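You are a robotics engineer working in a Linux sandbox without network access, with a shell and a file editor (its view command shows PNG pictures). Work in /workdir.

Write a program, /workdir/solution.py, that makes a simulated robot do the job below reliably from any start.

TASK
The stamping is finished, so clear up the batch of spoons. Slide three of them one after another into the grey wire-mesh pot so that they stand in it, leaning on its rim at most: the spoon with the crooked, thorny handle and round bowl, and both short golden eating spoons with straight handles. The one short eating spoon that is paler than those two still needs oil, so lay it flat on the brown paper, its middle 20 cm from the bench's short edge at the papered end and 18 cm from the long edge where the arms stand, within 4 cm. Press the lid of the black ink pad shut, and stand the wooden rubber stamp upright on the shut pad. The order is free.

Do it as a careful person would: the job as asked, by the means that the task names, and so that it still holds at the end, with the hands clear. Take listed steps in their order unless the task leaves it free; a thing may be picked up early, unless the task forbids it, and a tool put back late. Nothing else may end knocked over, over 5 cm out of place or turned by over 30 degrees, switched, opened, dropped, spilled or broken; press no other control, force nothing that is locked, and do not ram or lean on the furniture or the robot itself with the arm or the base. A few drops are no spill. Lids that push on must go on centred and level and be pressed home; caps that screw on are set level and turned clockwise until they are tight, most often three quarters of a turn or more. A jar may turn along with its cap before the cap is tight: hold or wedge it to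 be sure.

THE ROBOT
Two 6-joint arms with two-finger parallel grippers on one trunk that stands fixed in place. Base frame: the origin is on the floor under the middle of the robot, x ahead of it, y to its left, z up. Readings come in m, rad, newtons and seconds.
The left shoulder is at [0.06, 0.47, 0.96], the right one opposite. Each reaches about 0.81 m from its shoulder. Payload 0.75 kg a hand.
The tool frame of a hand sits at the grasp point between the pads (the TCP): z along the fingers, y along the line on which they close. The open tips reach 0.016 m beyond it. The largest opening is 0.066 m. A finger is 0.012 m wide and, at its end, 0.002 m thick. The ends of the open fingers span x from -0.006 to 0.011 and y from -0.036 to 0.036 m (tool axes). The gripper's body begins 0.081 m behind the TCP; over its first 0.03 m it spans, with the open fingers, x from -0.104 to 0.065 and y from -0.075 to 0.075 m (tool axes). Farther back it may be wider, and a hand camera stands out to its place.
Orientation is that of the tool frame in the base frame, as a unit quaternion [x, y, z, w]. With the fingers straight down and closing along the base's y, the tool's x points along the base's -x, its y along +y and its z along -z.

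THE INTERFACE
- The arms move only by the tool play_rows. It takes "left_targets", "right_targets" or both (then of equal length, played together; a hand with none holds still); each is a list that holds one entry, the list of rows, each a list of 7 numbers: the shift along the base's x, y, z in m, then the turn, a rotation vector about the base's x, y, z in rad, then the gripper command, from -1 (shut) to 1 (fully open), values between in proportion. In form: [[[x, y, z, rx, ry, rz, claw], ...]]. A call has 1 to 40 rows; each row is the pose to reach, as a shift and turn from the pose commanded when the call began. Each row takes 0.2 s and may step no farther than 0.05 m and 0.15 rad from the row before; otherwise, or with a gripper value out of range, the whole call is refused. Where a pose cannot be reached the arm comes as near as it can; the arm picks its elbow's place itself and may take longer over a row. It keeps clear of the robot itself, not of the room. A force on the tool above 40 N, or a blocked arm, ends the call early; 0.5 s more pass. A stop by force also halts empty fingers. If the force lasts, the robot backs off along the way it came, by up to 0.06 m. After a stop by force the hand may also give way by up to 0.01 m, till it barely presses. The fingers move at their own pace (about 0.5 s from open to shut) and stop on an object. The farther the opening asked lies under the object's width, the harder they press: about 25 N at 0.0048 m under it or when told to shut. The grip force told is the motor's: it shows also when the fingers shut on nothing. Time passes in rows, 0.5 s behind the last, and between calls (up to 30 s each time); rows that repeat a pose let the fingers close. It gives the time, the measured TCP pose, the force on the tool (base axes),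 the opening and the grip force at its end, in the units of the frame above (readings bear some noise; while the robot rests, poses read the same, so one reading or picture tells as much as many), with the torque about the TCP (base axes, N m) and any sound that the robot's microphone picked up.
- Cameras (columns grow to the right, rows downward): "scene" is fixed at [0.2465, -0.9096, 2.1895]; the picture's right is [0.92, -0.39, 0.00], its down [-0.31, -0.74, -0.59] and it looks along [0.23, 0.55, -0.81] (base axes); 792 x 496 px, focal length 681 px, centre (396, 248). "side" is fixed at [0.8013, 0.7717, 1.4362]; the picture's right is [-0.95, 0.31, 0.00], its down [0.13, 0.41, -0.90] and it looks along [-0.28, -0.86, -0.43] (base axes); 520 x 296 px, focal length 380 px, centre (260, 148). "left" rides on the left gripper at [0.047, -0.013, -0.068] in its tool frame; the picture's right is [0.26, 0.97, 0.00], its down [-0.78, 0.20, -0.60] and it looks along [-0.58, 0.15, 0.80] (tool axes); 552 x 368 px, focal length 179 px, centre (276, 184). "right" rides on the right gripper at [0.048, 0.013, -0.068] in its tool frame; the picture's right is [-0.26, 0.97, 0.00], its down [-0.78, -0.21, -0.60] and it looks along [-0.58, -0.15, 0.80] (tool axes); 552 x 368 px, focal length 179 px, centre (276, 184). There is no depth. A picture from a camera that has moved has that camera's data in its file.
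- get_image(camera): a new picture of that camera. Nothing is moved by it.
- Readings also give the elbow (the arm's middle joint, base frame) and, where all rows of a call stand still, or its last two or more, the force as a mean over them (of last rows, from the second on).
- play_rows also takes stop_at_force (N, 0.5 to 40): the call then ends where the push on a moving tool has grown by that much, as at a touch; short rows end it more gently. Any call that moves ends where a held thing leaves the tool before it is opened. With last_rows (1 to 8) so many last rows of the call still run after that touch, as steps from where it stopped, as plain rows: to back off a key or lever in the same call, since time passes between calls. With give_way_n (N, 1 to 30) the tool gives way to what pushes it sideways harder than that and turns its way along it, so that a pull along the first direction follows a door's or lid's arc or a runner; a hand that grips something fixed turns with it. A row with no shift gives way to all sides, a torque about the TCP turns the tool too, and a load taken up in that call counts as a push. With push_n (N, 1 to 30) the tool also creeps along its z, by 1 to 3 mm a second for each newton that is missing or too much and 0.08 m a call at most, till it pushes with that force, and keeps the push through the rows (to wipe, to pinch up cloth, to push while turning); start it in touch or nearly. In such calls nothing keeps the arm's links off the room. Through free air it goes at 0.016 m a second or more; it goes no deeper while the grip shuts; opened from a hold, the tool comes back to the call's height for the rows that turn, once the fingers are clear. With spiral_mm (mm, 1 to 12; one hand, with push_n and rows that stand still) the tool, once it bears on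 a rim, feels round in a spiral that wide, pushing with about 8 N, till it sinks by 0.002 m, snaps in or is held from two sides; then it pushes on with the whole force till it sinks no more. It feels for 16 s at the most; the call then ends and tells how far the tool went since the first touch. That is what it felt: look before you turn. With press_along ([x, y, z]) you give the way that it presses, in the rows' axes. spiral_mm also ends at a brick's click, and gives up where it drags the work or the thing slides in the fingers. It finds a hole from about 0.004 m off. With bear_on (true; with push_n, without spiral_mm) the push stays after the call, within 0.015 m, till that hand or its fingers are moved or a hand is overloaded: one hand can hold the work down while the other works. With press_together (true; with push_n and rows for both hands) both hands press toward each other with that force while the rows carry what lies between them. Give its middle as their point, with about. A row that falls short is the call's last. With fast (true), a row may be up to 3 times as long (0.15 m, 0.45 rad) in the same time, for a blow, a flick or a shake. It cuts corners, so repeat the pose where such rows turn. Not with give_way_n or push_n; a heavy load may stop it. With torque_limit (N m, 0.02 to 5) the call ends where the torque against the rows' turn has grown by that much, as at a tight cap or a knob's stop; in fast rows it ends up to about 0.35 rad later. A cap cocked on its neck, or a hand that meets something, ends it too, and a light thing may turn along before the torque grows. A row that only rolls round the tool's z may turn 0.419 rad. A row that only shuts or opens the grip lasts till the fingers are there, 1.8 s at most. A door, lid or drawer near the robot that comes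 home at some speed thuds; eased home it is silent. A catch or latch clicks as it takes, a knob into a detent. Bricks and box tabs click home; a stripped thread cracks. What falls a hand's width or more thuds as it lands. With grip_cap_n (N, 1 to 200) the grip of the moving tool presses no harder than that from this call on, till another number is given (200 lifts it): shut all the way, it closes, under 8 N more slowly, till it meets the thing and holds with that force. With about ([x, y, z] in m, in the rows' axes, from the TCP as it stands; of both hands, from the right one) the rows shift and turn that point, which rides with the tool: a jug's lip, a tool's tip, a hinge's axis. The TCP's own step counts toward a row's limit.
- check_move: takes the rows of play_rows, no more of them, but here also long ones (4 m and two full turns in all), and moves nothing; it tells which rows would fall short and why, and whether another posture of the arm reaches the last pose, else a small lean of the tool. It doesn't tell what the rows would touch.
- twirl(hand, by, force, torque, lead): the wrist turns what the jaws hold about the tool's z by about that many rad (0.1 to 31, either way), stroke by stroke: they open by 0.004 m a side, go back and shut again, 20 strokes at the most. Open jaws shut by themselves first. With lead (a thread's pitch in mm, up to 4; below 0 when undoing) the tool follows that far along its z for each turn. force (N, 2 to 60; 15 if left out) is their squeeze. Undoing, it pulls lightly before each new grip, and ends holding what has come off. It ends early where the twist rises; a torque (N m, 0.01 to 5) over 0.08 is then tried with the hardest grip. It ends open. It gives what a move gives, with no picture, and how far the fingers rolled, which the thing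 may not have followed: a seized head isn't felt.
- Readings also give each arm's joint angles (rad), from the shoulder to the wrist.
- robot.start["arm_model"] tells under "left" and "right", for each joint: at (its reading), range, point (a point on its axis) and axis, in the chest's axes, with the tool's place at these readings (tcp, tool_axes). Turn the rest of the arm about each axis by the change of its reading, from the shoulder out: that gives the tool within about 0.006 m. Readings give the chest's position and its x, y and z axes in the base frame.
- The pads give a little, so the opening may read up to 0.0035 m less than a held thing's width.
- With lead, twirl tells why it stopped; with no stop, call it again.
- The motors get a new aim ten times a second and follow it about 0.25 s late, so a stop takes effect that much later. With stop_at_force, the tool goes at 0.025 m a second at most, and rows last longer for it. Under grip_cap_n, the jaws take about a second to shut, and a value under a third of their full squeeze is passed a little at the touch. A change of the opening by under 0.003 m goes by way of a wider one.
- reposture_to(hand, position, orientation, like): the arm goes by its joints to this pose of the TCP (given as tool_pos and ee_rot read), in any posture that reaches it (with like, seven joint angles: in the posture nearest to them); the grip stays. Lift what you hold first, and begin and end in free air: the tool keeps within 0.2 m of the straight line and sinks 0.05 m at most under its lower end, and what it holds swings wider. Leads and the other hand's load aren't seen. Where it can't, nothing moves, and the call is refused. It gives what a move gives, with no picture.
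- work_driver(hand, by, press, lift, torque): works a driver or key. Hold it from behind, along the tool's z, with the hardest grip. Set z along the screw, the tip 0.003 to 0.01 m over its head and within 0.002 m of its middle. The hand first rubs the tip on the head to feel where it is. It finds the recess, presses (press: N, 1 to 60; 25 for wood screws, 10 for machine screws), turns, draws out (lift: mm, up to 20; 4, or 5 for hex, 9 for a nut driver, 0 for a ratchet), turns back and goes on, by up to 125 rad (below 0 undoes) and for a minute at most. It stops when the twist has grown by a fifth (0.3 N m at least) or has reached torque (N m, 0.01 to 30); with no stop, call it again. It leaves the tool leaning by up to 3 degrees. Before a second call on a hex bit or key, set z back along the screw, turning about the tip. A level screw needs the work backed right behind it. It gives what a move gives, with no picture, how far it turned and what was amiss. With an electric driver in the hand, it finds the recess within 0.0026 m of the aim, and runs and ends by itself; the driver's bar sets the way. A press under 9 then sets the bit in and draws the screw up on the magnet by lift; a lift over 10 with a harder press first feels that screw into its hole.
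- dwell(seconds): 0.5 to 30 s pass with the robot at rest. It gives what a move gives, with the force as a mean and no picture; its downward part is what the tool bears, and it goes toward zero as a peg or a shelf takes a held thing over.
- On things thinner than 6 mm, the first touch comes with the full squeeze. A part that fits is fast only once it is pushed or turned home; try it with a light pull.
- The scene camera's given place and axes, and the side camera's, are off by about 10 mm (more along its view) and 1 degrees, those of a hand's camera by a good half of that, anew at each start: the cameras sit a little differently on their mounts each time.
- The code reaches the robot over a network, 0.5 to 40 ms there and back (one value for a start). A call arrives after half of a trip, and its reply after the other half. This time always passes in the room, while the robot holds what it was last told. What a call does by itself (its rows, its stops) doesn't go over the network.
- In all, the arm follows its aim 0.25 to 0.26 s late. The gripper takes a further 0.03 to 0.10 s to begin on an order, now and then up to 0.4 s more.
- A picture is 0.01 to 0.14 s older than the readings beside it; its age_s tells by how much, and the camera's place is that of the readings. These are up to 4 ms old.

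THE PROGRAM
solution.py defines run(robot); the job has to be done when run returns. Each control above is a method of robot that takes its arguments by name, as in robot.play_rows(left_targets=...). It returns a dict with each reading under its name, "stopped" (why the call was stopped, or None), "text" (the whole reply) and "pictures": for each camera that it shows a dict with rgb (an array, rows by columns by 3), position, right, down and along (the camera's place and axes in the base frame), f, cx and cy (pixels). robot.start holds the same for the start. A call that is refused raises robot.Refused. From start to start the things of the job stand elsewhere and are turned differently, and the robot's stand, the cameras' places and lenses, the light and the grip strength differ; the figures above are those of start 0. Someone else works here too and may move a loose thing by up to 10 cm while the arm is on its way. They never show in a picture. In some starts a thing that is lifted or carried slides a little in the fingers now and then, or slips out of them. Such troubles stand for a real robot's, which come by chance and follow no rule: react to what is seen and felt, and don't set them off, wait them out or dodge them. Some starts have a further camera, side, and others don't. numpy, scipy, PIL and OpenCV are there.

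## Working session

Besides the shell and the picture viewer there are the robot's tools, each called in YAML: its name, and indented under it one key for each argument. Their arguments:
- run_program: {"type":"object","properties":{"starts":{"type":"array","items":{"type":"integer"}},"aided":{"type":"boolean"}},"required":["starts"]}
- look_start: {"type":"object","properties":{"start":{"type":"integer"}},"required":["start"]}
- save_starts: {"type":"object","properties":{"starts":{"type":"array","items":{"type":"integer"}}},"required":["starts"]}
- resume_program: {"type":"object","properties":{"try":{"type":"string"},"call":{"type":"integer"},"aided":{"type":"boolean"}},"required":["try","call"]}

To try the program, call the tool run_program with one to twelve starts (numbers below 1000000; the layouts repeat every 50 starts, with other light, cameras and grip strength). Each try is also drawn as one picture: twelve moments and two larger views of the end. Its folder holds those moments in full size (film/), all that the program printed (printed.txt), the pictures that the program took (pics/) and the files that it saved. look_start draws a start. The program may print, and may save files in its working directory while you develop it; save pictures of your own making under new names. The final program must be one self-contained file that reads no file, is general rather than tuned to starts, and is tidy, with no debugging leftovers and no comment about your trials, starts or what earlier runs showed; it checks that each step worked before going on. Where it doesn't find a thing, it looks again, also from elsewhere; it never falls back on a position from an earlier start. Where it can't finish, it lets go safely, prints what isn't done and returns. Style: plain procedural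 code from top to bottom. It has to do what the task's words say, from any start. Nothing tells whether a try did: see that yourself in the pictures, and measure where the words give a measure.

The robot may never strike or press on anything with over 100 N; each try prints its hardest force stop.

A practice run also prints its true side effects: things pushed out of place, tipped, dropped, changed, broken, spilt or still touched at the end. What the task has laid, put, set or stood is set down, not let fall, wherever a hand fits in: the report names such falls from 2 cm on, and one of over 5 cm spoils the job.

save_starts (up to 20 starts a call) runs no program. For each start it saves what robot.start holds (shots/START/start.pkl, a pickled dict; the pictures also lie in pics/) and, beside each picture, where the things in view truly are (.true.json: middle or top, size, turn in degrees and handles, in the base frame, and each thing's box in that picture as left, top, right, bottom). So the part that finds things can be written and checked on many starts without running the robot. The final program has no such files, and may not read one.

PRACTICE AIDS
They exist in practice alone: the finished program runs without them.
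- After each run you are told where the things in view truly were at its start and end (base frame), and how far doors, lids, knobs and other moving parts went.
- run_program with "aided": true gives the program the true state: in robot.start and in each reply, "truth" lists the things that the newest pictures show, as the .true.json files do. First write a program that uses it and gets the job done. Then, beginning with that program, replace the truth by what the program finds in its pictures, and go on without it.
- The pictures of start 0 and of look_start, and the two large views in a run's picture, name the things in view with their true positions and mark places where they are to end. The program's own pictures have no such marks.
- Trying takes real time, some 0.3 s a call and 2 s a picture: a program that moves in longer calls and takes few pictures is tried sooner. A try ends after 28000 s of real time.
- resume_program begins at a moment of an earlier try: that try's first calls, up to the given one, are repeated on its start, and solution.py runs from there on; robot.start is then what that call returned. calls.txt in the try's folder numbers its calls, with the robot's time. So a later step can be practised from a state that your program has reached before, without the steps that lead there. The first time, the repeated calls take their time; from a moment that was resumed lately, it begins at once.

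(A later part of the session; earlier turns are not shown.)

```bash
cd /workdir/dev; ls; wc -l parts/*.py; cat parts/10_head.py parts/30_move.py
```

```text
aid.py
aided1.py
build.sh
chk.py
close.pkl
closeup.py
data.py
devlog.py
drop.py
ed.py
finger.npy
fingerfit.py
fit2.py
fiterr.py
fr.py
fric.py
fric2.py
fric3.py
gt.pkl
gthand.py
gtmap.py
hull.py
hull0.npy
hull1.npy
kin.py
mv.py
parts
phys1.py
phys2.py
rep.py
show.py
show_truth.py
sol.py
survey_opt.py
t_bottle.py
t_cal.py
t_find.py
t_later.py
t_order.py
t_plan.py
t_ref.py
t_travel.py
tl.py
util.py
v1_with_devlog.py
  187 parts/10_head.py
  235 parts/20_camera.py
  166 parts/25_shapes.py
  152 parts/30_move.py
   54 parts/35_survey.py
  201 parts/40_fit.py
  247 parts/45_find.py
  252 parts/50_plan.py
  189 parts/60_steps.py
  111 parts/70_main.py
 1794 total
"""Clear up the spoons, shut the ink pad and stand the stamp on it.

The hands first calibrate themselves against the texture of the bench top. All things are then
found by fitting their shapes to the pictures, and each step is planned for reach and clearance,
carried out and checked. Lengths are in metres, angles in radians, places in the base frame.
"""
import itertools

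import cv2
import numpy as np
from scipy.spatial.distance import cdist
from scipy.spatial.transform import Rotation

HANDS = ("right", "left")
BENCH_Z = 0.88
UP = np.array([0.0, 0.0, 1.0])
OPEN_GAP = 0.066
TIP = 0.016                     # how far the fingertips reach beyond the TCP
PINCH = np.array([0.0035, 0.0, 0.009])      # where in the tool frame the pads hold a small thing

ARM = {}                        # per hand: geometry, calibration and what it was last told
STATE = {"troubles": 0, "doubts": []}       # also the robot, its newest readings, the fixed camera and the bench map
WORLD = {}                      # the things as last seen


class Trouble(Exception):
    """A step did not work out; the main loop looks again and decides anew."""


# ---------------------------------------------------------------- geometry

def rot_z(a):
    c, s = np.cos(a), np.sin(a)
    return np.array([[c, -s, 0.0], [s, c, 0.0], [0.0, 0.0, 1.0]])


def rot_y(a):
    c, s = np.cos(a), np.sin(a)
    return np.array([[c, 0.0, s], [0.0, 1.0, 0.0], [-s, 0.0, c]])


def rot_x(a):
    c, s = np.cos(a), np.sin(a)
    return np.array([[1.0, 0.0, 0.0], [0.0, c, -s], [0.0, s, c]])


def rot_vec(v):
    return cv2.Rodrigues(np.asarray(v, float))[0]


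def turn_between(a, b):
    """The rotation vector that takes the axes a to the axes b."""
    return Rotation.from_matrix(b @ a.T).as_rotvec()


def wrap(a):
    return (a + np.pi) % (2 * np.pi) - np.pi


def length(v):
    return np.linalg.norm(v, axis=-1)


def heading(a):
    return np.array([np.cos(a), np.sin(a), 0.0])


def on_bench(xy, height=0.0):
    return np.array([xy[0], xy[1], BENCH_Z + height])


def tool_axes(azimuth, tilt, roll=0.0):
    """Fingers down, tilted so that they point toward the azimuth, then rolled about themselves."""
    return rot_z(azimuth) @ rot_y(np.pi - tilt) @ rot_z(roll)


def robust_fit(residuals, guess, expected, spread, scales):
    """Gauss-Newton fit of x near expected +- spread; residuals beyond each scale in turn count less."""
    x = np.array(guess, float)
    for scale in scales:
        r = residuals(x)
        jac = np.stack([(residuals(x + 1e-5 * e) - r).ravel() / 1e-5 for e in np.eye(len(x))], 1)
        weight = np.repeat(1 / (1 + (length(r) / scale) ** 2) ** 2, r.shape[1]) / scale ** 2
        normal = jac.T @ (jac * weight[:, None]) + np.diag(1 / spread ** 2)
        x -= np.linalg.solve(normal, jac.T @ (weight * r.ravel()) + (x - expected) / spread ** 2)
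    return x


def evolve(worths, low, high, tries, rounds):
    """Search a box at random, then breed the best finds; worths rates many points. Gives the best worth and point."""
    random = np.random.default_rng(STATE["troubles"])
    points = random.uniform(low, high, (tries, len(low)))
    values = worths(points)
    keep = np.argsort(-values)[:24]
    points, values = points[keep], values[keep]
    for _ in range(rounds):
        leads = points[np.argsort(-values)[random.integers(4, size=len(keep))]]
        steps = 0.6 * (leads - points + random.permutation(points) - random.permutation(points))
        trials = np.clip(points + steps * (random.random(points.shape) < 0.8), low, high)
        new = worths(trials)
        points[new > values] = trials[new > values]
        values = np.maximum(values, new)
    return values.max(), points[values.argmax()]


# ---------------------------------------------------------------- kinematics

JOINTS = [0, 1, 3, 4, 5, 6]     # the readings list a dummy joint in third place


def set_up_arms(start):
    for hand in HANDS:
        model = start["arm_model"][hand]
        point = np.array(model["point"])
        upper = point[3] - point[1]
        ARM[hand] = {
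            "shoulder": point[1] + start["chest position"],
            "mirror": np.sign(model["axis"][0][2]),
            "upper": length(upper),
            "bend": np.arcsin(np.cross(UP, upper) @ model["axis"][1] / length(upper)) - model["at"][1],
            "fore": length(point[5] - point[3]),
            "tool": length(model["tcp"] - point[5]),
            "range": np.array(model["range"])[JOINTS],
            "offset": np.zeros(6),          # true joint angles less their readings
            "slack": np.zeros(6),           # where in its friction band each joint stands, -1 to 1
            "sag": np.zeros(6),             # shift and turn from the tool's pose as read to its command
            "grip": 1.0,
            "held": None,
        }
        ARM[hand]["told"] = forward(hand, read_joints(hand))


def arm_chain(hand, q):
    """Elbow, wrist, TCP and tool axes at the joint angles q."""
    arm = ARM[hand]
    waist = rot_z(arm["mirror"] * q[0])
    forearm = waist @ rot_y(q[1] + q[2])
    axes = forearm @ rot_z(arm["mirror"] * q[3]) @ rot_y(q[4]) @ rot_z(arm["mirror"] * q[5])
    elbow = arm["shoulder"] + arm["upper"] * (waist @ rot_y(q[1] + arm["bend"])[:, 2])
    wrist = elbow + arm["fore"] * forearm[:, 2]
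    return elbow, wrist, wrist + arm["tool"] * axes[:, 2], axes


def forward(hand, q):
    return arm_chain(hand, q)[2:]


def inverse(hand, place, axes, spare=1.0):
    """Joint angles for a tool pose (elbow up, wrist bent down), or None if no spare reach is left."""
    arm = ARM[hand]
    w = place - arm["tool"] * axes[:, 2] - arm["shoulder"]
    cos_elbow = (w @ w - arm["upper"] ** 2 - arm["fore"] ** 2) / (2 * arm["upper"] * arm["fore"])
    if abs(cos_elbow) > 0.98 - 0.03 * spare:
        return None
    elbow = np.arccos(cos_elbow)
    azimuth = np.arctan2(w[1], w[0])
    lean = np.arctan2(np.hypot(w[0], w[1]), w[2]) - np.arctan2(
        arm["fore"] * np.sin(elbow), arm["upper"] + arm["fore"] * cos_elbow)
    m = (rot_z(azimuth) @ rot_y(lean + elbow)).T @ axes
    q = np.array([azimuth, lean - arm["bend"], elbow + arm["bend"], np.arctan2(m[1, 2], m[0, 2]),
                  np.arccos(np.clip(m[2, 2], -1, 1)), np.arctan2(m[2, 1], -m[2, 0])])
    q[[0, 3, 5]] *= arm["mirror"]
    reading = q - arm["offset"]
    to_limit = min((reading - arm["range"][:, 0]).min(), (arm["range"][:, 1] - reading).min())
    return q if min(to_limit, q[4] - 0.2, 2.8 - abs(q[3])) > 0.04 + 0.1 * spare else None


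def other_hand(hand):
    return HANDS[1 - HANDS.index(hand)]


def read_joints(hand):
    return np.array(STATE["readings"][hand + "_joint angles"])[JOINTS]


def joints(hand):
    return read_joints(hand) + ARM[hand]["offset"]


def tool_pose(hand):
    return forward(hand, joints(hand))


def finger_gap(hand):
    return STATE["readings"][hand + "_finger_gap"]


# ---------------------------------------------------------------- moving

FRICTION = np.array([0.0025, 0.018, 0.01, 0.004, 0.005, 0.003])    # how far each joint trails its command


def steps_between(hand, a, b, shift, turn):
    """Joint angles from a (left out) to b, in steps that move the tool by shift and turn at most."""
    path = np.array([a, b])
    while True:
        places, axes = (np.array(column) for column in zip(*(forward(hand, q) for q in path)))
        angles = np.arccos(np.clip(((axes[1:] * axes[:-1]).sum((1, 2)) - 1) / 2, -1, 1))
        excess = max(length(np.diff(places, axis=0)).max() / shift, angles.max() / turn)
        if excess <= 1:
            return list(path[1:])
        path = np.linspace(a, b, int((len(path) - 1) * excess) + 2)


def poses_between(a, b, shift, turn):
    """Tool poses along the straight line from a (left out) to b, in steps of shift and turn at most."""
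    whole = turn_between(a[1], b[1])
    count = int(max(length(b[0] - a[0]) / shift, length(whole) / turn)) + 1
    return [(a[0] + share * (b[0] - a[0]), rot_vec(share * whole) @ a[1]) for share in np.arange(1, count + 1) / count]


def led(hand, reading):
    """The tool pose with each joint led by its friction and by the arm's weight."""
    elbow, wrist = (length((point - ARM[hand]["shoulder"])[:2]) for point in arm_chain(hand, reading)[:2])
    weight = np.array([0, wrist, wrist - elbow, 0, 0, 0])
    return forward(hand, reading + ARM[hand]["slack"] * FRICTION - 0.04 * weight)


def command_for(hand, reading):
    """The tool pose to ask for so that the joints come to these readings."""
    place, axes = led(hand, reading)
    return place + ARM[hand]["sag"][:3], rot_vec(ARM[hand]["sag"][3:]) @ axes


def send(hand, commands):
    """Play tool poses as rows. A stop is a trouble, unless it only tells that a thing already given up has left."""
    arm = ARM[hand]
    while commands:
        place, axes = arm["told"]
        commands = [pose for a, b in zip([arm["told"]] + commands, commands) for pose in poses_between(a, b, 0.049, 0.135)]
        rows = []
        while len(rows) < min(len(commands), 40) and (not rows or length(rows[-1][3:6]) < 1.3):
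            goal, goal_axes = arm["told"] = commands[len(rows)]
            rows.append([float(v) for v in (*(goal - place), *turn_between(axes, goal_axes), arm["grip"])])
        reply = STATE["readings"] = STATE["robot"].play_rows(**{hand + "_targets": [rows]})
        played = len(rows)
        if reply["stopped"]:
            arm["slack"] = np.zeros(6)
            arm["told"] = command_for(hand, read_joints(hand))
            if arm["held"] or "left the tool" not in reply["stopped"]:
                raise Trouble("the %s arm was stopped: %s" % (hand, reply["stopped"]))
            played = np.argmin([length(pose[0] - arm["told"][0]) for pose in commands[:played]]) + 1
        commands = commands[played:]


def follow(hand, path, touching=False):
    """Move through true joint angles; in free air, learn from where the move ends how far the arm now sags."""
    arm = ARM[hand]
    commands = []
    for before, q in zip([joints(hand)] + path, path):
        arm["slack"] = np.clip(arm["slack"] + (q - before) / 0.002, -1, 1)
        commands.append(command_for(hand, q - arm["offset"]))
    send(hand, commands)
    if not touching:
        place, axes = led(hand, read_joints(hand))
        arm["sag"] = np.r_[arm["told"][0] - place, turn_between(axes, arm["told"][1])]


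def path_through(hand, way, step):
    """Joint angles along straight lines from where the tool is through these tool poses."""
    path = [inverse(hand, *pose, 0.0) for a, b in zip([tool_pose(hand)] + way, way) for pose in poses_between(a, b, step, 4 * step)]
    if any(q is None for q in path):
        raise Trouble("the %s arm cannot reach its goal" % hand)
    return path


def glide(hand, place, axes, step=0.015, touching=False):
    """Move the tool along a straight line, by step a row."""
    follow(hand, path_through(hand, [(place, axes)], step), touching)


def lower(hand, place, axes):
    """Come down to a tool pose in ever shorter moves, so that the joints' play is taken up before the last."""
    for height in (0.025, 0.009):
        glide(hand, place + height * UP, axes)
    for _ in range(3):
        glide(hand, place, axes, 0.005)
        miss = tool_pose(hand)[0] - place
        if abs(miss[2]) < 0.0018 and length(miss) < 0.004:
            break


def set_gap(hand, gap):
    ARM[hand]["grip"] = 2 * gap / OPEN_GAP - 1
    send(hand, [ARM[hand]["told"]] * 2)


def hand_spheres(hand):
    """The spheres of an arm and its load where they now are."""
    return loaded_spheres(hand, joints(hand), finger_gap(hand))


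def way_through(hand, corners, turn):
    return corners[:1] + [q for a, b in zip(corners, corners[1:]) for q in steps_between(hand, a, b, 0.04, turn)]


def rate_way(hand, corners, gap, obstacles):
    """What a way lacks in room and height, and how far a load strays from the direct line, where it might fall."""
    balls = np.array([loaded_spheres(hand, q, gap) for q in way_through(hand, corners, 0.3)])
    rooms, heights = np.array([(room_between(pose, obstacles), height_of(pose)) for pose in balls]).T
    tips = balls[:, 0, :3]
    from_ends = length(tips[:, None] - tips[[0, -1]])
    wanted = np.minimum((rooms[[0, -1]] + 0.15 * from_ends).min(1), 0.03)
    lacking = max((wanted - rooms).max(), 0.4 * (min(*heights[[0, -1]], 0.09) - heights.min()))
    aside = cdist(tips[:, :2], np.linspace(*tips[[0, -1], :2], 20)).min(1).max()
    straying = aside + tips[:, 2].max() - tips[[0, -1], 2].max() if ARM[hand]["held"] else 0
    return -lacking - 0.1 * max(straying - 0.05, 0), rooms.min() - min(*rooms[[0, -1]], 0.004)


def travel(hand, goal, gap=None):
    """Go to the joint angles goal through free air: over an arch or, if that does not suit, by a detour."""
    if goal is None:
        raise Trouble("the %s arm cannot reach its goal" % hand)
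    start = joints(hand)
    obstacles = np.vstack([thing_spheres(), hand_spheres(other_hand(hand))])

    def rate(x):
        return rate_way(hand, [start, x[:6], x[6:], goal], max(finger_gap(hand), gap or 0), obstacles)

    options = []
    for rise, share in itertools.product(np.arange(0, 0.61, 0.1), (0.35, 0.0)):
        corners = (start + np.outer((share, 1 - share), goal - start) - (0, rise, 0, 0, 0, 0)).ravel()
        options.append((*rate(corners), corners))
        if options[-1][0] > -0.002:
            break
    if max(worth for worth, _, _ in options) < -0.008:
        low, high = np.minimum(start, goal), np.maximum(start, goal)
        low = np.clip((-3, -0.9, 0.5, -2.6, 0.35, -2.9), low - (0.3, 0.7, 0.4, 0.2, 0.5, 0.2), low)
        high = np.clip((3, 1.0, 2.2, 2.6, 2.0, 2.9), high, high + 0.3)
        options.append(best_choice(rate, np.tile(low, 2), np.tile(high, 2), 360))
    _, spare, corners = max(options, key=lambda option: option[0])
    if spare < -0.005:
        raise Trouble("no free way was found for the %s arm" % hand)
    if gap is not None:
        ARM[hand]["grip"] = 2 * gap / OPEN_GAP - 1
    path = way_through(hand, [start, corners[:6], corners[6:], goal], 0.125)
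    follow(hand, [start + share * (path[1] - start) for share in (0.1, 0.45)] + path[1:] + [goal] * 2)
```

```bash
cd /workdir/dev; cat parts/50_plan.py
```

```text
# ---------------------------------------------------------------- planning

# A plan is a dict: the thing's name, the hand, the choice of numbers that sets its poses, and the least room it leaves.
UNFIT = -1.0                    # the worth of a pose that cannot be reached
SPOON_GAP = 0.042               # the opening with which a spoon is approached
LETTING_GAP = {"eating spoon": 0.033, "thorn spoon": 0.026}
MOST_LEAN = {"eating spoon": 0.1, "thorn spoon": 0.3}      # leaning farther, the upper finger slides off the handle
NECK = 0.02                     # x of the place on a spoon where it is best held
HOVER = 0.07
OILING_SPOT = np.array([0.18, 0.20])        # from the bench's corner


def merit(room, enough=0.02):
    """Room to spare counts in full up to about enough, and hardly beyond."""
    return enough * np.tanh(room / enough) if room > 0 else 2 * room


def best_choice(rate, low, high, tries):
    """The best worth, room and choice within a box; rate gives a choice's worth and room."""
    x = evolve(lambda points: np.array([rate(x)[0] for x in points]), low, high, tries, tries // 24)[1]
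    return (*rate(x), x)


def best_plan(thing, rate, low, high, tries):
    options = {hand: best_choice(lambda x: rate(hand, x), low, high, tries) for hand in HANDS}
    hand = max(HANDS, key=lambda hand: options[hand][0])
    return {"name": thing["name"], "hand": hand, "room": options[hand][1], "choice": options[hand][2]}


def room_along(hand, poses, gap, obstacles):
    """The least room and spare reach of the arm over tool poses that it passes in one go; UNFIT if it cannot."""
    path = []
    for place, axes in poses:
        path.append(inverse(hand, place, axes, 0.3 if ARM[hand]["held"] else 1.0))
        if path[-1] is None or abs(path[-1] - path[0]).max() > 1.2:
            return UNFIT
    balls = np.array([arm_spheres(hand, q, gap) for q in path])
    body = balls[:, 2 * len(FINGER):].reshape(-1, 4)
    return min(room_between(balls.reshape(-1, 4), obstacles), 0.4 * height_of(body), 0.06 * (np.min(path, 0)[2] - 0.38))


def raised(pose, height):
    return pose[0] + height * UP, pose[1]


def backed_off(pose):
    return pose[0] - 0.045 * pose[1][:, 2] + 0.015 * UP, pose[1]


def room_down_to(hand, pose, gap, obstacles):
    return room_along(hand, [raised(pose, height) for height in (0, 0.03, HOVER)], gap, obstacles)


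def off_bench(place, axes):
    """The tool pose, raised as far as it takes to keep the fingertips just off the bench and the paper."""
    tips = place + np.array(list(itertools.product((-0.001, 0.0085), (-0.014, 0.014), [TIP]))) @ axes.T
    return place + max(BENCH_Z + 0.003 - tips[:, 2].min(), 0) * UP, axes


def spoon_grasp(spoon, flip, pitch, lean, skew=0.0, x=NECK):
    """A tool pose across a lying spoon's handle at x; pitch points the fingers toward the handle's end."""
    before, y, after = np.mean(edges_at(OUTLINE[spoon["kind"]], x + np.array([-0.016, 0, 0.016])), 0)
    along = spoon["axes"] @ (0.032, after - before, 0)
    axes = rot_z(np.arctan2(along[1], along[0]) + skew) @ rot_x(lean) @ rot_y(np.pi + pitch) @ rot_z(np.pi * (flip > 0))
    pinch = carried(spoon, (x, y, SPOON_MIDDLE[spoon["kind"]]))
    return off_bench(pinch - axes @ PINCH - 0.01 * UP, axes)


def spoon_in_pot(kind, azimuth, lean, spin, out, aside, lift=0.0):
    """The pose of a spoon that leans toward the azimuth; its handle's end is out and aside from the pot's middle."""
    axes = rot_z(azimuth) @ rot_y(lean - np.pi / 2) @ rot_x(spin)
    foot = WORLD["pot"]["place"] + rot_z(azimuth) @ (out, aside, POT_FLOOR + lift)
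    end = OUTLINE[kind][0]
    return foot - axes @ (end[0], end[1:].mean(), SPOON_MIDDLE[kind]), axes


def way_into_pot(held, azimuth, lean, spin, out, aside, lift):
    """Tool poses from above the pot down to where the spoon is let go."""
    way = []
    for share in (1.0, 0.75, 0.5, 0.25, 0.0):
        foot = np.array([out, aside]) * (1 - 0.6 * share)
        height = lift + share * (POT_HEIGHT + 0.015 - lift)
        way.append(tool_for(held, *spoon_in_pot(held["thing"]["kind"], azimuth, lean, spin, *foot, height)))
    return way


POT_CHOICES = [-np.pi, 0.13, -1.1, -0.028, -0.016, 0.003], [np.pi, 0.6, 1.1, 0.018, 0.016, 0.014]


def rate_potting(hand, held, choice, obstacles):
    """Besides room, this favours a spoon set down near the wall and leaning away, so that the next can follow."""
    azimuth, lean, spin, out, _, lift = choice
    way = way_into_pot(held, *choice)
    room = room_along(hand, way[::2] + [backed_off(way[-1])], LETTING_GAP[held["thing"]["kind"]], obstacles)
    if room == UNFIT:
        return UNFIT, UNFIT
    spoon = np.array([spheres_of(in_hand(held, *pose)) for pose in way])
    entering = room_between(spoon[:3].reshape(-1, 4), obstacles)
    inside = room_between(spoon[3:].reshape(-1, 4), obstacles)
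    return (1.5 * merit(room, 0.012) + merit(entering) + merit(inside, 0.006) + 0.35 * out - 0.4 * lift
            + 0.005 * np.cos(azimuth) - 0.003 * spin ** 2 + 0.02 * min(lean, 0.2)), min(room, entering + 0.005)


def laid(held, spot, yaw):
    """The tool pose that sets the held thing down at a spot as it was picked up, but turned by yaw."""
    thing = held["thing"]
    return off_bench(*tool_for(held, np.r_[spot, thing["place"][2] + 0.001], rot_z(yaw) @ thing["axes"]))


def rate_laying(hand, held, spot, yaw, obstacles):
    pose = laid(held, spot, yaw)
    room = room_down_to(hand, pose, SPOON_GAP, obstacles)
    free = room_between(spheres_of(in_hand(held, *pose)), obstacles)
    return merit(room) + 1.5 * merit(free), min(room, free)


OILING_CHOICES = [-0.015, -0.015, -np.pi], [0.015, 0.015, np.pi]


def rate_oiling(hand, held, choice, obstacles):
    worth, room = rate_laying(hand, held, STATE["corner"] + OILING_SPOT + choice[:2], choice[2], obstacles)
    return worth - 0.4 * length(choice[:2]), room


ASIDE_CHOICES = [-0.15, -0.15, -np.pi, -1, -1], [0.15, 0.15, np.pi, 1, 1]


def rate_aside(hand, held, choice, obstacles):
    """A free spot near the front of the bench is sought, where either hand can take a spoon by its neck."""
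    spot = held["thing"]["place"][:2] + choice[:2]
    worth, room = rate_laying(hand, held, spot, choice[2], obstacles)
    thing = in_hand(held, *laid(held, spot, choice[2]))
    extent = spheres_of(thing)[:, :2] - STATE["corner"]
    beyond = max(0.02 - extent.min(), (extent + 0.07 - WORK_AREA).max(), 0)
    if thing["kind"] in OUTLINE:
        grasp = spoon_grasp(thing, choice[3], 0.4, 0)
        worth += merit(max(room_down_to(HANDS[int(choice[4] > 0)], grasp, SPOON_GAP, obstacles), -0.05), 0.03)
    return worth - beyond - 0.03 * length(choice[:2]) - 0.001 * abs(choice[2]), room - beyond


def plan_spoon(spoon):
    """The hand and grasp that suit both picking a spoon up and what is then done with it."""
    obstacles = thing_spheres(spoon["name"])
    rate_end, (low, high) = (rate_oiling, OILING_CHOICES) if spoon["name"] == "pale spoon" else (rate_potting, POT_CHOICES)

    def rate(hand, x):
        grasp = spoon_grasp(spoon, *x[:3])
        room = room_down_to(hand, grasp, SPOON_GAP, obstacles)
        if room < -0.01:
            return 2 * UNFIT + room, room
        worth, end_room = rate_end(hand, hold_of(spoon, *grasp), x[3:], obstacles)
        return worth + 1.5 * merit(room) - 0.06 * x[2] ** 2 - 0.01 * x[1] ** 2, min(room, end_room)

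    lean = MOST_LEAN[spoon["kind"]]
    plan = best_plan(spoon, rate, [-1, -0.5, -lean] + low, [1, 0.75, lean] + high, 1200)
    return dict(plan, choice=plan["choice"][:3])


def plan_shift(spoon):
    """Any grasp along the handle, if need be askew, with which an awkwardly lying spoon can be moved aside."""
    obstacles = thing_spheres(spoon["name"])

    def rate(hand, x):
        room = room_down_to(hand, spoon_grasp(spoon, *x), SPOON_GAP, obstacles)
        return merit(room, 0.012) - 0.02 * x[2] ** 2 - 0.003 * x[1] ** 2 - 0.012 * x[3] ** 2 - 0.5 * (x[4] - NECK) ** 2, room

    lean, end = 1.2 * MOST_LEAN[spoon["kind"]], OUTLINE[spoon["kind"]][0, 0] + 0.018
    return dict(best_plan(spoon, rate, [-1, -0.9, -lean, -0.7, end], [1, 0.9, lean, 0.7, NECK], 1500), aside=True)


def way_of_lid(pad, across, azimuth, tilt, roll):
    """Tool poses that bring the shut fingertips down behind the lid and then along its arc onto the pad."""
    axes = tool_axes(azimuth, tilt, roll)
    points = [lid_point(pad["lid"], 0.056, across, 0.026)]
    points += [lid_point(angle, 0.056, across, 0.003 + 0.003 * np.sin(angle)) for angle in np.linspace(pad["lid"], 0, 8)]
    way = [(carried(pad, point) - axes @ (PINCH[0], 0, TIP), axes) for point in points]
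    return [raised(way[0], 0.06)] + way


def plan_lid(pad):
    everything, others = thing_spheres(), thing_spheres("pad")

    def rate(hand, x):
        way = way_of_lid(pad, *x)
        behind = room_along(hand, [way[0], raised(way[1], 0.02), way[1]], 0, everything)
        if behind == UNFIT:
            return 2 * UNFIT, UNFIT
        pushing = room_along(hand, way[1::2] + [raised(way[-1], HOVER)], 0, others)
        return merit(behind) + merit(pushing) - 0.02 * x[2] ** 2 - 3 * x[0] ** 2, min(behind, pushing)

    return best_plan(pad, rate, [-0.04, -np.pi, 0, -np.pi], [0.04, np.pi, 0.7, np.pi], 600)


def stamp_grasp(stamp, azimuth, tilt, roll):
    axes = tool_axes(azimuth, tilt, roll)
    return off_bench(carried(stamp, (0, 0, STAMP_BALL)) - axes @ (0.003, 0, 0.003), axes)


def stamp_on_pad(held, yaw):
    return tool_for(held, carried(WORLD["pad"], (0, 0, SHUT_HEIGHT)), rot_z(yaw))


def rate_standing(hand, held, choice, obstacles):
    pose = stamp_on_pad(held, choice[0])
    room = room_down_to(hand, pose, OPEN_GAP, obstacles)
    return merit(room) - 0.002 * abs(inverse(hand, *pose, 0.0) - joints(hand)).max() if room > UNFIT else UNFIT, room


def plan_stamp(stamp):
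    obstacles = thing_spheres("stamp")

    def rate(hand, x):
        grasp = stamp_grasp(stamp, *x[:3])
        closing = grasp[1][:, 1]
        room = room_down_to(hand, grasp, OPEN_GAP, obstacles)
        end_room = room_down_to(hand, stamp_on_pad(hold_of(stamp, *grasp), x[3]), OPEN_GAP, obstacles)
        askew = closing[2] ** 2 + (closing @ stamp["axes"][:, 2]) ** 2
        return merit(room) + merit(end_room) - 0.02 * x[1] ** 2 - 0.1 * askew, min(room, end_room)

    plan = best_plan(stamp, rate, [-np.pi, 0, -np.pi, -np.pi], [np.pi, 0.9, np.pi, np.pi], 900)
    return dict(plan, choice=plan["choice"][:3])


SIGHT = np.array([-np.sin(0.3), 0.0, np.cos(0.3)])     # the line of sight, in tool axes, that is clearest of the fingers


def viewpoint(hand, target, steep, distance, busy=()):
    """Joint angles from which the hand sees the target from about this elevation and distance, clear of busy spheres."""
    others = np.vstack([hand_spheres(other_hand(hand)), *busy]) + (0, 0, 0, 0.02)
    obstacles = np.vstack([thing_spheres(), others])
    blocking = others[length(others[:, :3] - target) > 0.1]

    def pose(x):
        axes = tool_axes(*x[:3])
        return target - x[3] * axes @ SIGHT - axes @ ARM[hand]["mount"][0], axes

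    def rate(x):
        place, axes = pose(x)
        q = inverse(hand, place, axes)
        if q is None:
            return UNFIT, UNFIT
        sight = axes @ SIGHT
        line = spheres(target - np.linspace(0.05, x[3], 12)[:, None] * sight, 0.02)
        room = travel_room(hand, q, OPEN_GAP, obstacles)
        stretch = max(q[1] - 0.6, 0) + max(0.7 - q[2], 0)
        return (3 * merit(room) + 0.5 * merit(room_between(line, blocking)) - 0.1 * abs(x[3] - distance) - 0.1 * stretch
                - 0.05 * (np.arcsin(-sight[2]) - steep) ** 2 - 0.002 * abs(q - joints(hand)).max()), room

    _, room, x = best_choice(rate, [-np.pi, 0, -np.pi, distance], [np.pi, 1.3, np.pi, 0.7], 480)
    return inverse(hand, *pose(x)) if room > 0.01 else REST
```

```bash
cd /workdir/dev; cat parts/60_steps.py parts/70_main.py parts/35_survey.py
```

```text
# ---------------------------------------------------------------- the steps of the job

AMPLE_ROOM, LEAST_ROOM = 0.006, -0.003
EMPTY_GAP = 0.003               # shut fingers that read less than this hold nothing


def check_place(thing, views, tolerance=0.022):
    """Look at a thing again before touching it; no part of it may have moved by more than the tolerance."""
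    before = spheres_of(thing)
    refind(thing, views)
    if thing["kind"] == "pad":
        thing.update(fit_lid(thing, views))
    if length(spheres_of(thing) - before).max() > tolerance:
        raise Trouble("the %s is no longer where it was" % thing["name"])
    STATE["doubts"] = []


def watch(hand, way, thing, height):
    """Bring the other hand to where it sees the thing, up to that height over it, while this hand goes its way."""
    busy = [gripper_spheres(*pose, OPEN_GAP) for pose in way + [backed_off(way[-1])]]
    watcher = other_hand(hand)
    move_to(watcher, viewpoint(watcher, thing["place"] + height * UP, 0.6, 0.2 + 0.8 * height, busy))


def side_views(hand):
    """What the other hand and the fixed camera see, but for this hand and its load."""
    return [blot_out(look(camera), hand_spheres(hand)) for camera in (other_hand(hand), "scene")]


def shut_lid(plan):
    hand, pad = plan["hand"], WORLD["pad"]
    way = way_of_lid(pad, *plan["choice"])
    rest(other_hand(hand))
    set_gap(hand, 0)
    travel(hand, inverse(hand, *way[0], 0.0))
    watch(hand, way, pad, 0.05)
    check_place(pad, [look(hand)] + side_views(hand))
    way = way_of_lid(pad, *plan["choice"])
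    glide(hand, *way[0])
    glide(hand, *way[1])
    check_place(pad, [look(hand)] + side_views(hand), 0.01)
    follow(hand, path_through(hand, way[2:], 0.007), touching=True)
    glide(hand, *raised(way[-1], -0.005), 0.003, touching=True)
    stands_over = (tool_pose(hand)[0] - way[-1][0])[2]
    glide(hand, *raised(way[-1], HOVER))
    set_gap(hand, OPEN_GAP)
    pad["lid"] = 0.0
    check_place(pad, [look(hand)] + side_views(hand))
    rest(other_hand(hand))
    if not is_done("pad") or stands_over > 0.012:
        raise Trouble("the lid has not shut")


def check_hold(hand):
    if finger_gap(hand) < EMPTY_GAP:
        raise Trouble("the %s is not in the %s hand" % (ARM[hand]["held"]["thing"]["name"], hand))


def pick_up(plan):
    hand, thing = plan["hand"], WORLD[plan["name"]]
    grasp_at, gap = (stamp_grasp, OPEN_GAP) if thing["kind"] == "stamp" else (spoon_grasp, SPOON_GAP)
    rest(other_hand(hand))
    travel(hand, inverse(hand, *raised(grasp_at(thing, *plan["choice"]), HOVER), 0.0), gap)
    check_place(thing, [look(hand)])
    grasp = grasp_at(thing, *plan["choice"])
    lower(hand, *grasp)
    set_gap(hand, 0)
    ARM[hand]["held"] = dict(hold_of(thing, *tool_pose(hand)), aside=plan.get("aside"), troubles=STATE["troubles"])
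    check_hold(hand)
    glide(hand, *raised(grasp, 0.045))
    check_hold(hand)


def let_go(hand, gap):
    check_hold(hand)
    held = ARM[hand]["held"]
    held["thing"].update(in_hand(held, *tool_pose(hand)), seen=False)
    ARM[hand]["held"] = None
    set_gap(hand, gap)


def choose(hand, rate, choices, tries):
    """The best choice for setting the held thing down, and the room that it leaves."""
    held, obstacles = ARM[hand]["held"], thing_spheres()
    _, room, choice = best_choice(lambda x: rate(hand, held, x, obstacles), *choices, tries)
    if room < LEAST_ROOM:
        raise Trouble("no way was found to set the %s down" % held["thing"]["name"])
    return room, choice


def line_up(hand, goal, height, way_for, rate, choices):
    """Bring the held thing over its goal while the other hand watches both; gives the tool's way down from there."""
    held, watcher = ARM[hand]["held"], other_hand(hand)
    for _ in range(5):
        rest(watcher)
        room, choice = choose(hand, rate, choices, 900)
        way = way_for(held, *choice)
        travel(hand, inverse(hand, *raised(way[0], 0.01), 0.0))
        glide(hand, *way[0])
        check_hold(hand)
        watch(hand, way, goal, height)
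        views = [look(watcher), look(hand), look("scene")]
        refind_held(hand, views)
        hiding = spheres_of(in_hand(held, *tool_pose(hand)))
        refind(goal, [blot_out(view, hiding) for view in views])
        before, way = way[0], way_for(held, *choice)
        close = length(way[0][0] - before[0]) < 0.02 and length(turn_between(way[0][1], before[1])) < 0.35
        if close and rate(hand, held, choice, thing_spheres())[1] > min(room - 0.002, AMPLE_ROOM / 2):
            return way
    raise Trouble("the %s could not be lined up with the %s" % (held["thing"]["name"], goal["name"]))


def slide_into_pot(hand):
    spoon, pot, watcher = ARM[hand]["held"]["thing"], WORLD["pot"], other_hand(hand)
    way = line_up(hand, pot, 0.15, way_into_pot, rate_potting, POT_CHOICES)
    glide(hand, *way[0])
    for pose in way[1:]:
        glide(hand, *pose, 0.01, touching=True)
        if (tool_pose(hand)[0] - pose[0])[2] > 0.014:
            break
    if (tool_pose(hand)[0] - way[-1][0])[2] > 0.025 or not stays_put(pot, side_views(hand)):
        glide(hand, *way[0])
        raise Trouble("the %s did not go down into the pot" % spoon["name"])
    let_go(hand, LETTING_GAP[spoon["kind"]])
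    glide(hand, *backed_off(tool_pose(hand)))
    views = [look(watcher)]
    rest(watcher)
    move_to(hand, viewpoint(hand, pot["place"] + 0.08 * UP, np.pi / 2, 0.3))
    views += [look(hand), look("scene")]
    refind(pot, views)
    refind_in_pot(spoon, views)


def lay_down(hand, spot, yaw):
    thing = ARM[hand]["held"]["thing"]
    pose, resting = laid(ARM[hand]["held"], spot, yaw), dict(thing)
    travel(hand, inverse(hand, *raised(pose, 0.045), 0.0))
    check_hold(hand)
    look(hand)
    lower(hand, *pose)
    let_go(hand, OPEN_GAP if thing["kind"] == "stamp" else SPOON_GAP)
    thing.update(place=np.r_[spot, resting["place"][2]], axes=rot_z(yaw) @ resting["axes"])
    glide(hand, *raised(pose, HOVER))
    refind(thing, [look(hand)])


def lay_for_oiling(hand):
    _, choice = choose(hand, rate_oiling, OILING_CHOICES, 480)
    lay_down(hand, STATE["corner"] + OILING_SPOT + choice[:2], choice[2])


def put_aside(hand):
    _, choice = choose(hand, rate_aside, ASIDE_CHOICES, 1500)
    lay_down(hand, ARM[hand]["held"]["thing"]["place"][:2] + choice[:2], choice[2])


def way_onto_pad(held, yaw):
    return [raised(stamp_on_pad(held, yaw), height) for height in (0.035, 0)]


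def stand_on_pad(hand):
    stamp, pad = WORLD["stamp"], WORLD["pad"]
    pose = line_up(hand, pad, 0.06, way_onto_pad, rate_standing, ([-np.pi], [np.pi]))[-1]
    lower(hand, *raised(pose, 0.005))
    if not stays_put(pad, side_views(hand)):
        raise Trouble("the pad is no longer under the stamp")
    glide(hand, *raised(pose, -0.002), 0.004, touching=True)
    let_go(hand, OPEN_GAP)
    stamp.update(place=carried(pad, (0, 0, SHUT_HEIGHT)), axes=rot_z(np.arctan2(*stamp["axes"][1::-1, 0])))
    glide(hand, *raised(pose, HOVER))
    views = [look(other_hand(hand)), look(hand)]
    rest(other_hand(hand))
    refind(stamp, views)


def withdraw(hand):
    """After a trouble: note a load that is lost, and take a hand that is among the things out from there."""
    arm = ARM[hand]
    if arm["held"] and finger_gap(hand) >= EMPTY_GAP:
        set_gap(hand, 0)
    if arm["held"] and finger_gap(hand) < EMPTY_GAP:
        arm["held"]["thing"]["seen"] = False
        arm["held"] = None
    if travel_room(hand, joints(hand), finger_gap(hand), thing_spheres()) < 0.01:
        here = tool_pose(hand)
        way = poses_between(here, raised(here, 0.1) if arm["held"] else backed_off(here), 0.015, 0.06)
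        follow(hand, [q for q in (inverse(hand, *pose, 0.0) for pose in way) if q is not None])


# ---------------------------------------------------------------- the job

GOALS = {"pad": "the ink pad is shut", "golden spoon": "one golden spoon stands in the pot",
         "other golden spoon": "the other golden spoon stands in the pot", "thorn spoon": "the thorny spoon stands in the pot",
         "pale spoon": "the pale spoon lies at its place on the paper", "stamp": "the stamp stands on the shut pad"}
MOST_TROUBLES, MOST_IN_A_ROW = 20, 6


def is_done(name):
    if not seen(name) or name in held_names():
        return False
    thing = WORLD[name]
    if name == "pad":
        return thing["lid"] < 0.12
    if name == "stamp":
        return is_done("pad") and on_pad(thing["place"]) and thing["axes"][2, 2] > 0.99
    if name == "pale spoon":
        return length(thing["place"][:2] - STATE["corner"] - OILING_SPOT) < 0.03
    return seen("pot") and in_pot(thing)


def undone():
    return [name for name in GOALS if not is_done(name)]


def can_finish(name):
    """Whether the thing and the place where it goes are in sight and ready."""
    if name in ("pad", "pale spoon"):
        return seen(name)
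    return seen(name) and (is_done("pad") if name == "stamp" else seen("pot"))


def plans(begun):
    """The plans for what may come next, best order first: what has been begun often already waits till last."""
    def turn_of(name):
        by_pot = length(WORLD[name]["place"] - WORLD["pot"]["place"]) if "golden" in name else 0
        return begun.count(name) // 3, list(GOALS).index(name.replace("other ", "")) + by_pot

    for name in sorted(filter(can_finish, undone()), key=turn_of):
        yield {"pad": plan_lid, "stamp": plan_stamp}.get(name, plan_spoon)(WORLD[name])
        if "spoon" in name and begun.count(name) < 3:
            yield plan_shift(WORLD[name])


def begin_next(begun):
    """Carry out the first plan that leaves ample room, or else the least cramped."""
    cramped = []
    for plan in plans(begun):
        if plan["room"] >= AMPLE_ROOM / (1 + 2 * begun.count(plan["name"])):
            break
        cramped.append(plan)
    else:
        plan = max(cramped, key=lambda plan: plan["room"], default=None)
    if plan is None or plan["room"] < LEAST_ROOM:
        raise Trouble("what is left to do is out of sight or out of reach")
    begun.append(plan["name"])
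    (shut_lid if plan["name"] == "pad" else pick_up)(plan)


def deliver(hand):
    """Take the held thing to its place; after repeated troubles, lay it aside for a fresh grasp."""
    held = ARM[hand]["held"]
    name = held["thing"]["name"]
    if held["aside"] or not can_finish(name) or STATE["troubles"] > held["troubles"] + 1:
        put_aside(hand)
    else:
        {"stamp": stand_on_pad, "pale spoon": lay_for_oiling}.get(name, slide_into_pot)(hand)


def work():
    """Look, do what is left, and look again, until a survey shows that all is done."""
    begun, progress = [], []
    while STATE["troubles"] < MOST_TROUBLES and len(begun) < 30 and progress.count(len(begun)) < MOST_IN_A_ROW:
        try:
            for hand in HANDS:
                withdraw(hand)
            find_things(survey() + STATE["doubts"][-6:])
            if not undone():
                return
            while undone() and len(begun) < 30:
                if not held_names():
                    begin_next(begun)
                for hand in HANDS:
                    if ARM[hand]["held"]:
                        deliver(hand)
        except (Trouble, STATE["robot"].Refused) as trouble:
            print("Looking again:", trouble)
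            STATE["troubles"] += 1
            progress.append(len(begun))


def clear_hands():
    """Set down what a hand still holds and take both hands away from the bench."""
    for hand in HANDS * 3:
        try:
            withdraw(hand)
            if ARM[hand]["held"]:
                put_aside(hand)
            rest(hand)
        except (Trouble, STATE["robot"].Refused) as trouble:
            print("While clearing the hands:", trouble)
            STATE["troubles"] += 1


def run(robot):
    STATE["robot"], STATE["readings"] = robot, robot.start
    set_up_arms(robot.start)
    work()
    clear_hands()
    for name in undone():
        print("Not done, or not seen to be done:", GOALS[name])
# ---------------------------------------------------------------- surveying

# Joint angles from which a hand sees the bench while all of the arm stays 0.25 m above it.
SURVEY = {"right": np.array([(0.47, 0.34, 1.05, 0.55, 0.95, 1.89), (0.63, 0.52, 0.56, 0.46, 1.77, 0.69),
                             (1.08, 0.52, 0.53, -0.79, 2.02, -1.16), (0.57, 0.37, 0.78, -0.31, 1.69, -1.52)]),
          "left": np.array([(0.42, 0.07, 1.23, 0.32, 1.46, 0.88), (1.16, 0.53, 0.53, -0.29, 1.83, 0.78),
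                            (0.38, 0.42, 0.76, -0.28, 1.52, -1.98), (0.53, 0.1, 1.19, -0.43, 1.81, -1.33),
                            (0.1, -0.5, 1.78, 0.2, 1.61, -0.71)])}
REST = np.array([0.5, -0.46, 1.68, 0.0, 1.93, 0.0])


def take(camera):
    return make_view(camera, STATE["robot"].get_image(camera=camera)["pictures"][camera])


def placed(view):
    """The view with its camera's calibrated pose and its colours."""
    return with_colours(register(view) if view["camera"] in HANDS else place_view(view, STATE["scene fix"]))


def look(camera):
    return placed(take(camera))


def move_to(hand, goal):
    travel(hand, goal, None if ARM[hand]["held"] else OPEN_GAP)


def rest(*hands):
    for hand in hands:
        if abs(joints(hand) - REST).max() > 0.1:
            move_to(hand, REST)


def survey():
    """Look the bench over from well above it, from other places after each trouble; the first pictures calibrate."""
    random = np.random.default_rng(STATE["troubles"])
    rest(*HANDS)
    views = []
    for hand in HANDS:
        for q in SURVEY[hand]:
            q = q + min(STATE["troubles"], 1) * random.uniform(-1, 1, 6) * (0.12, 0, 0, 0, 0, 0.4)
            if travel_room(hand, q, OPEN_GAP, thing_spheres()) > 0.02:
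                move_to(hand, q)
                views.append(take(hand))
        rest(hand)
    scene = take("scene")
    if "map" in STATE:
        return [placed(view) for view in [scene] + views]
    for hand in HANDS:
        calibrate_mount(hand, [view for view in views if view["camera"] == hand])
    return [with_colours(view) for view in calibrate_arms(scene, views)]
```

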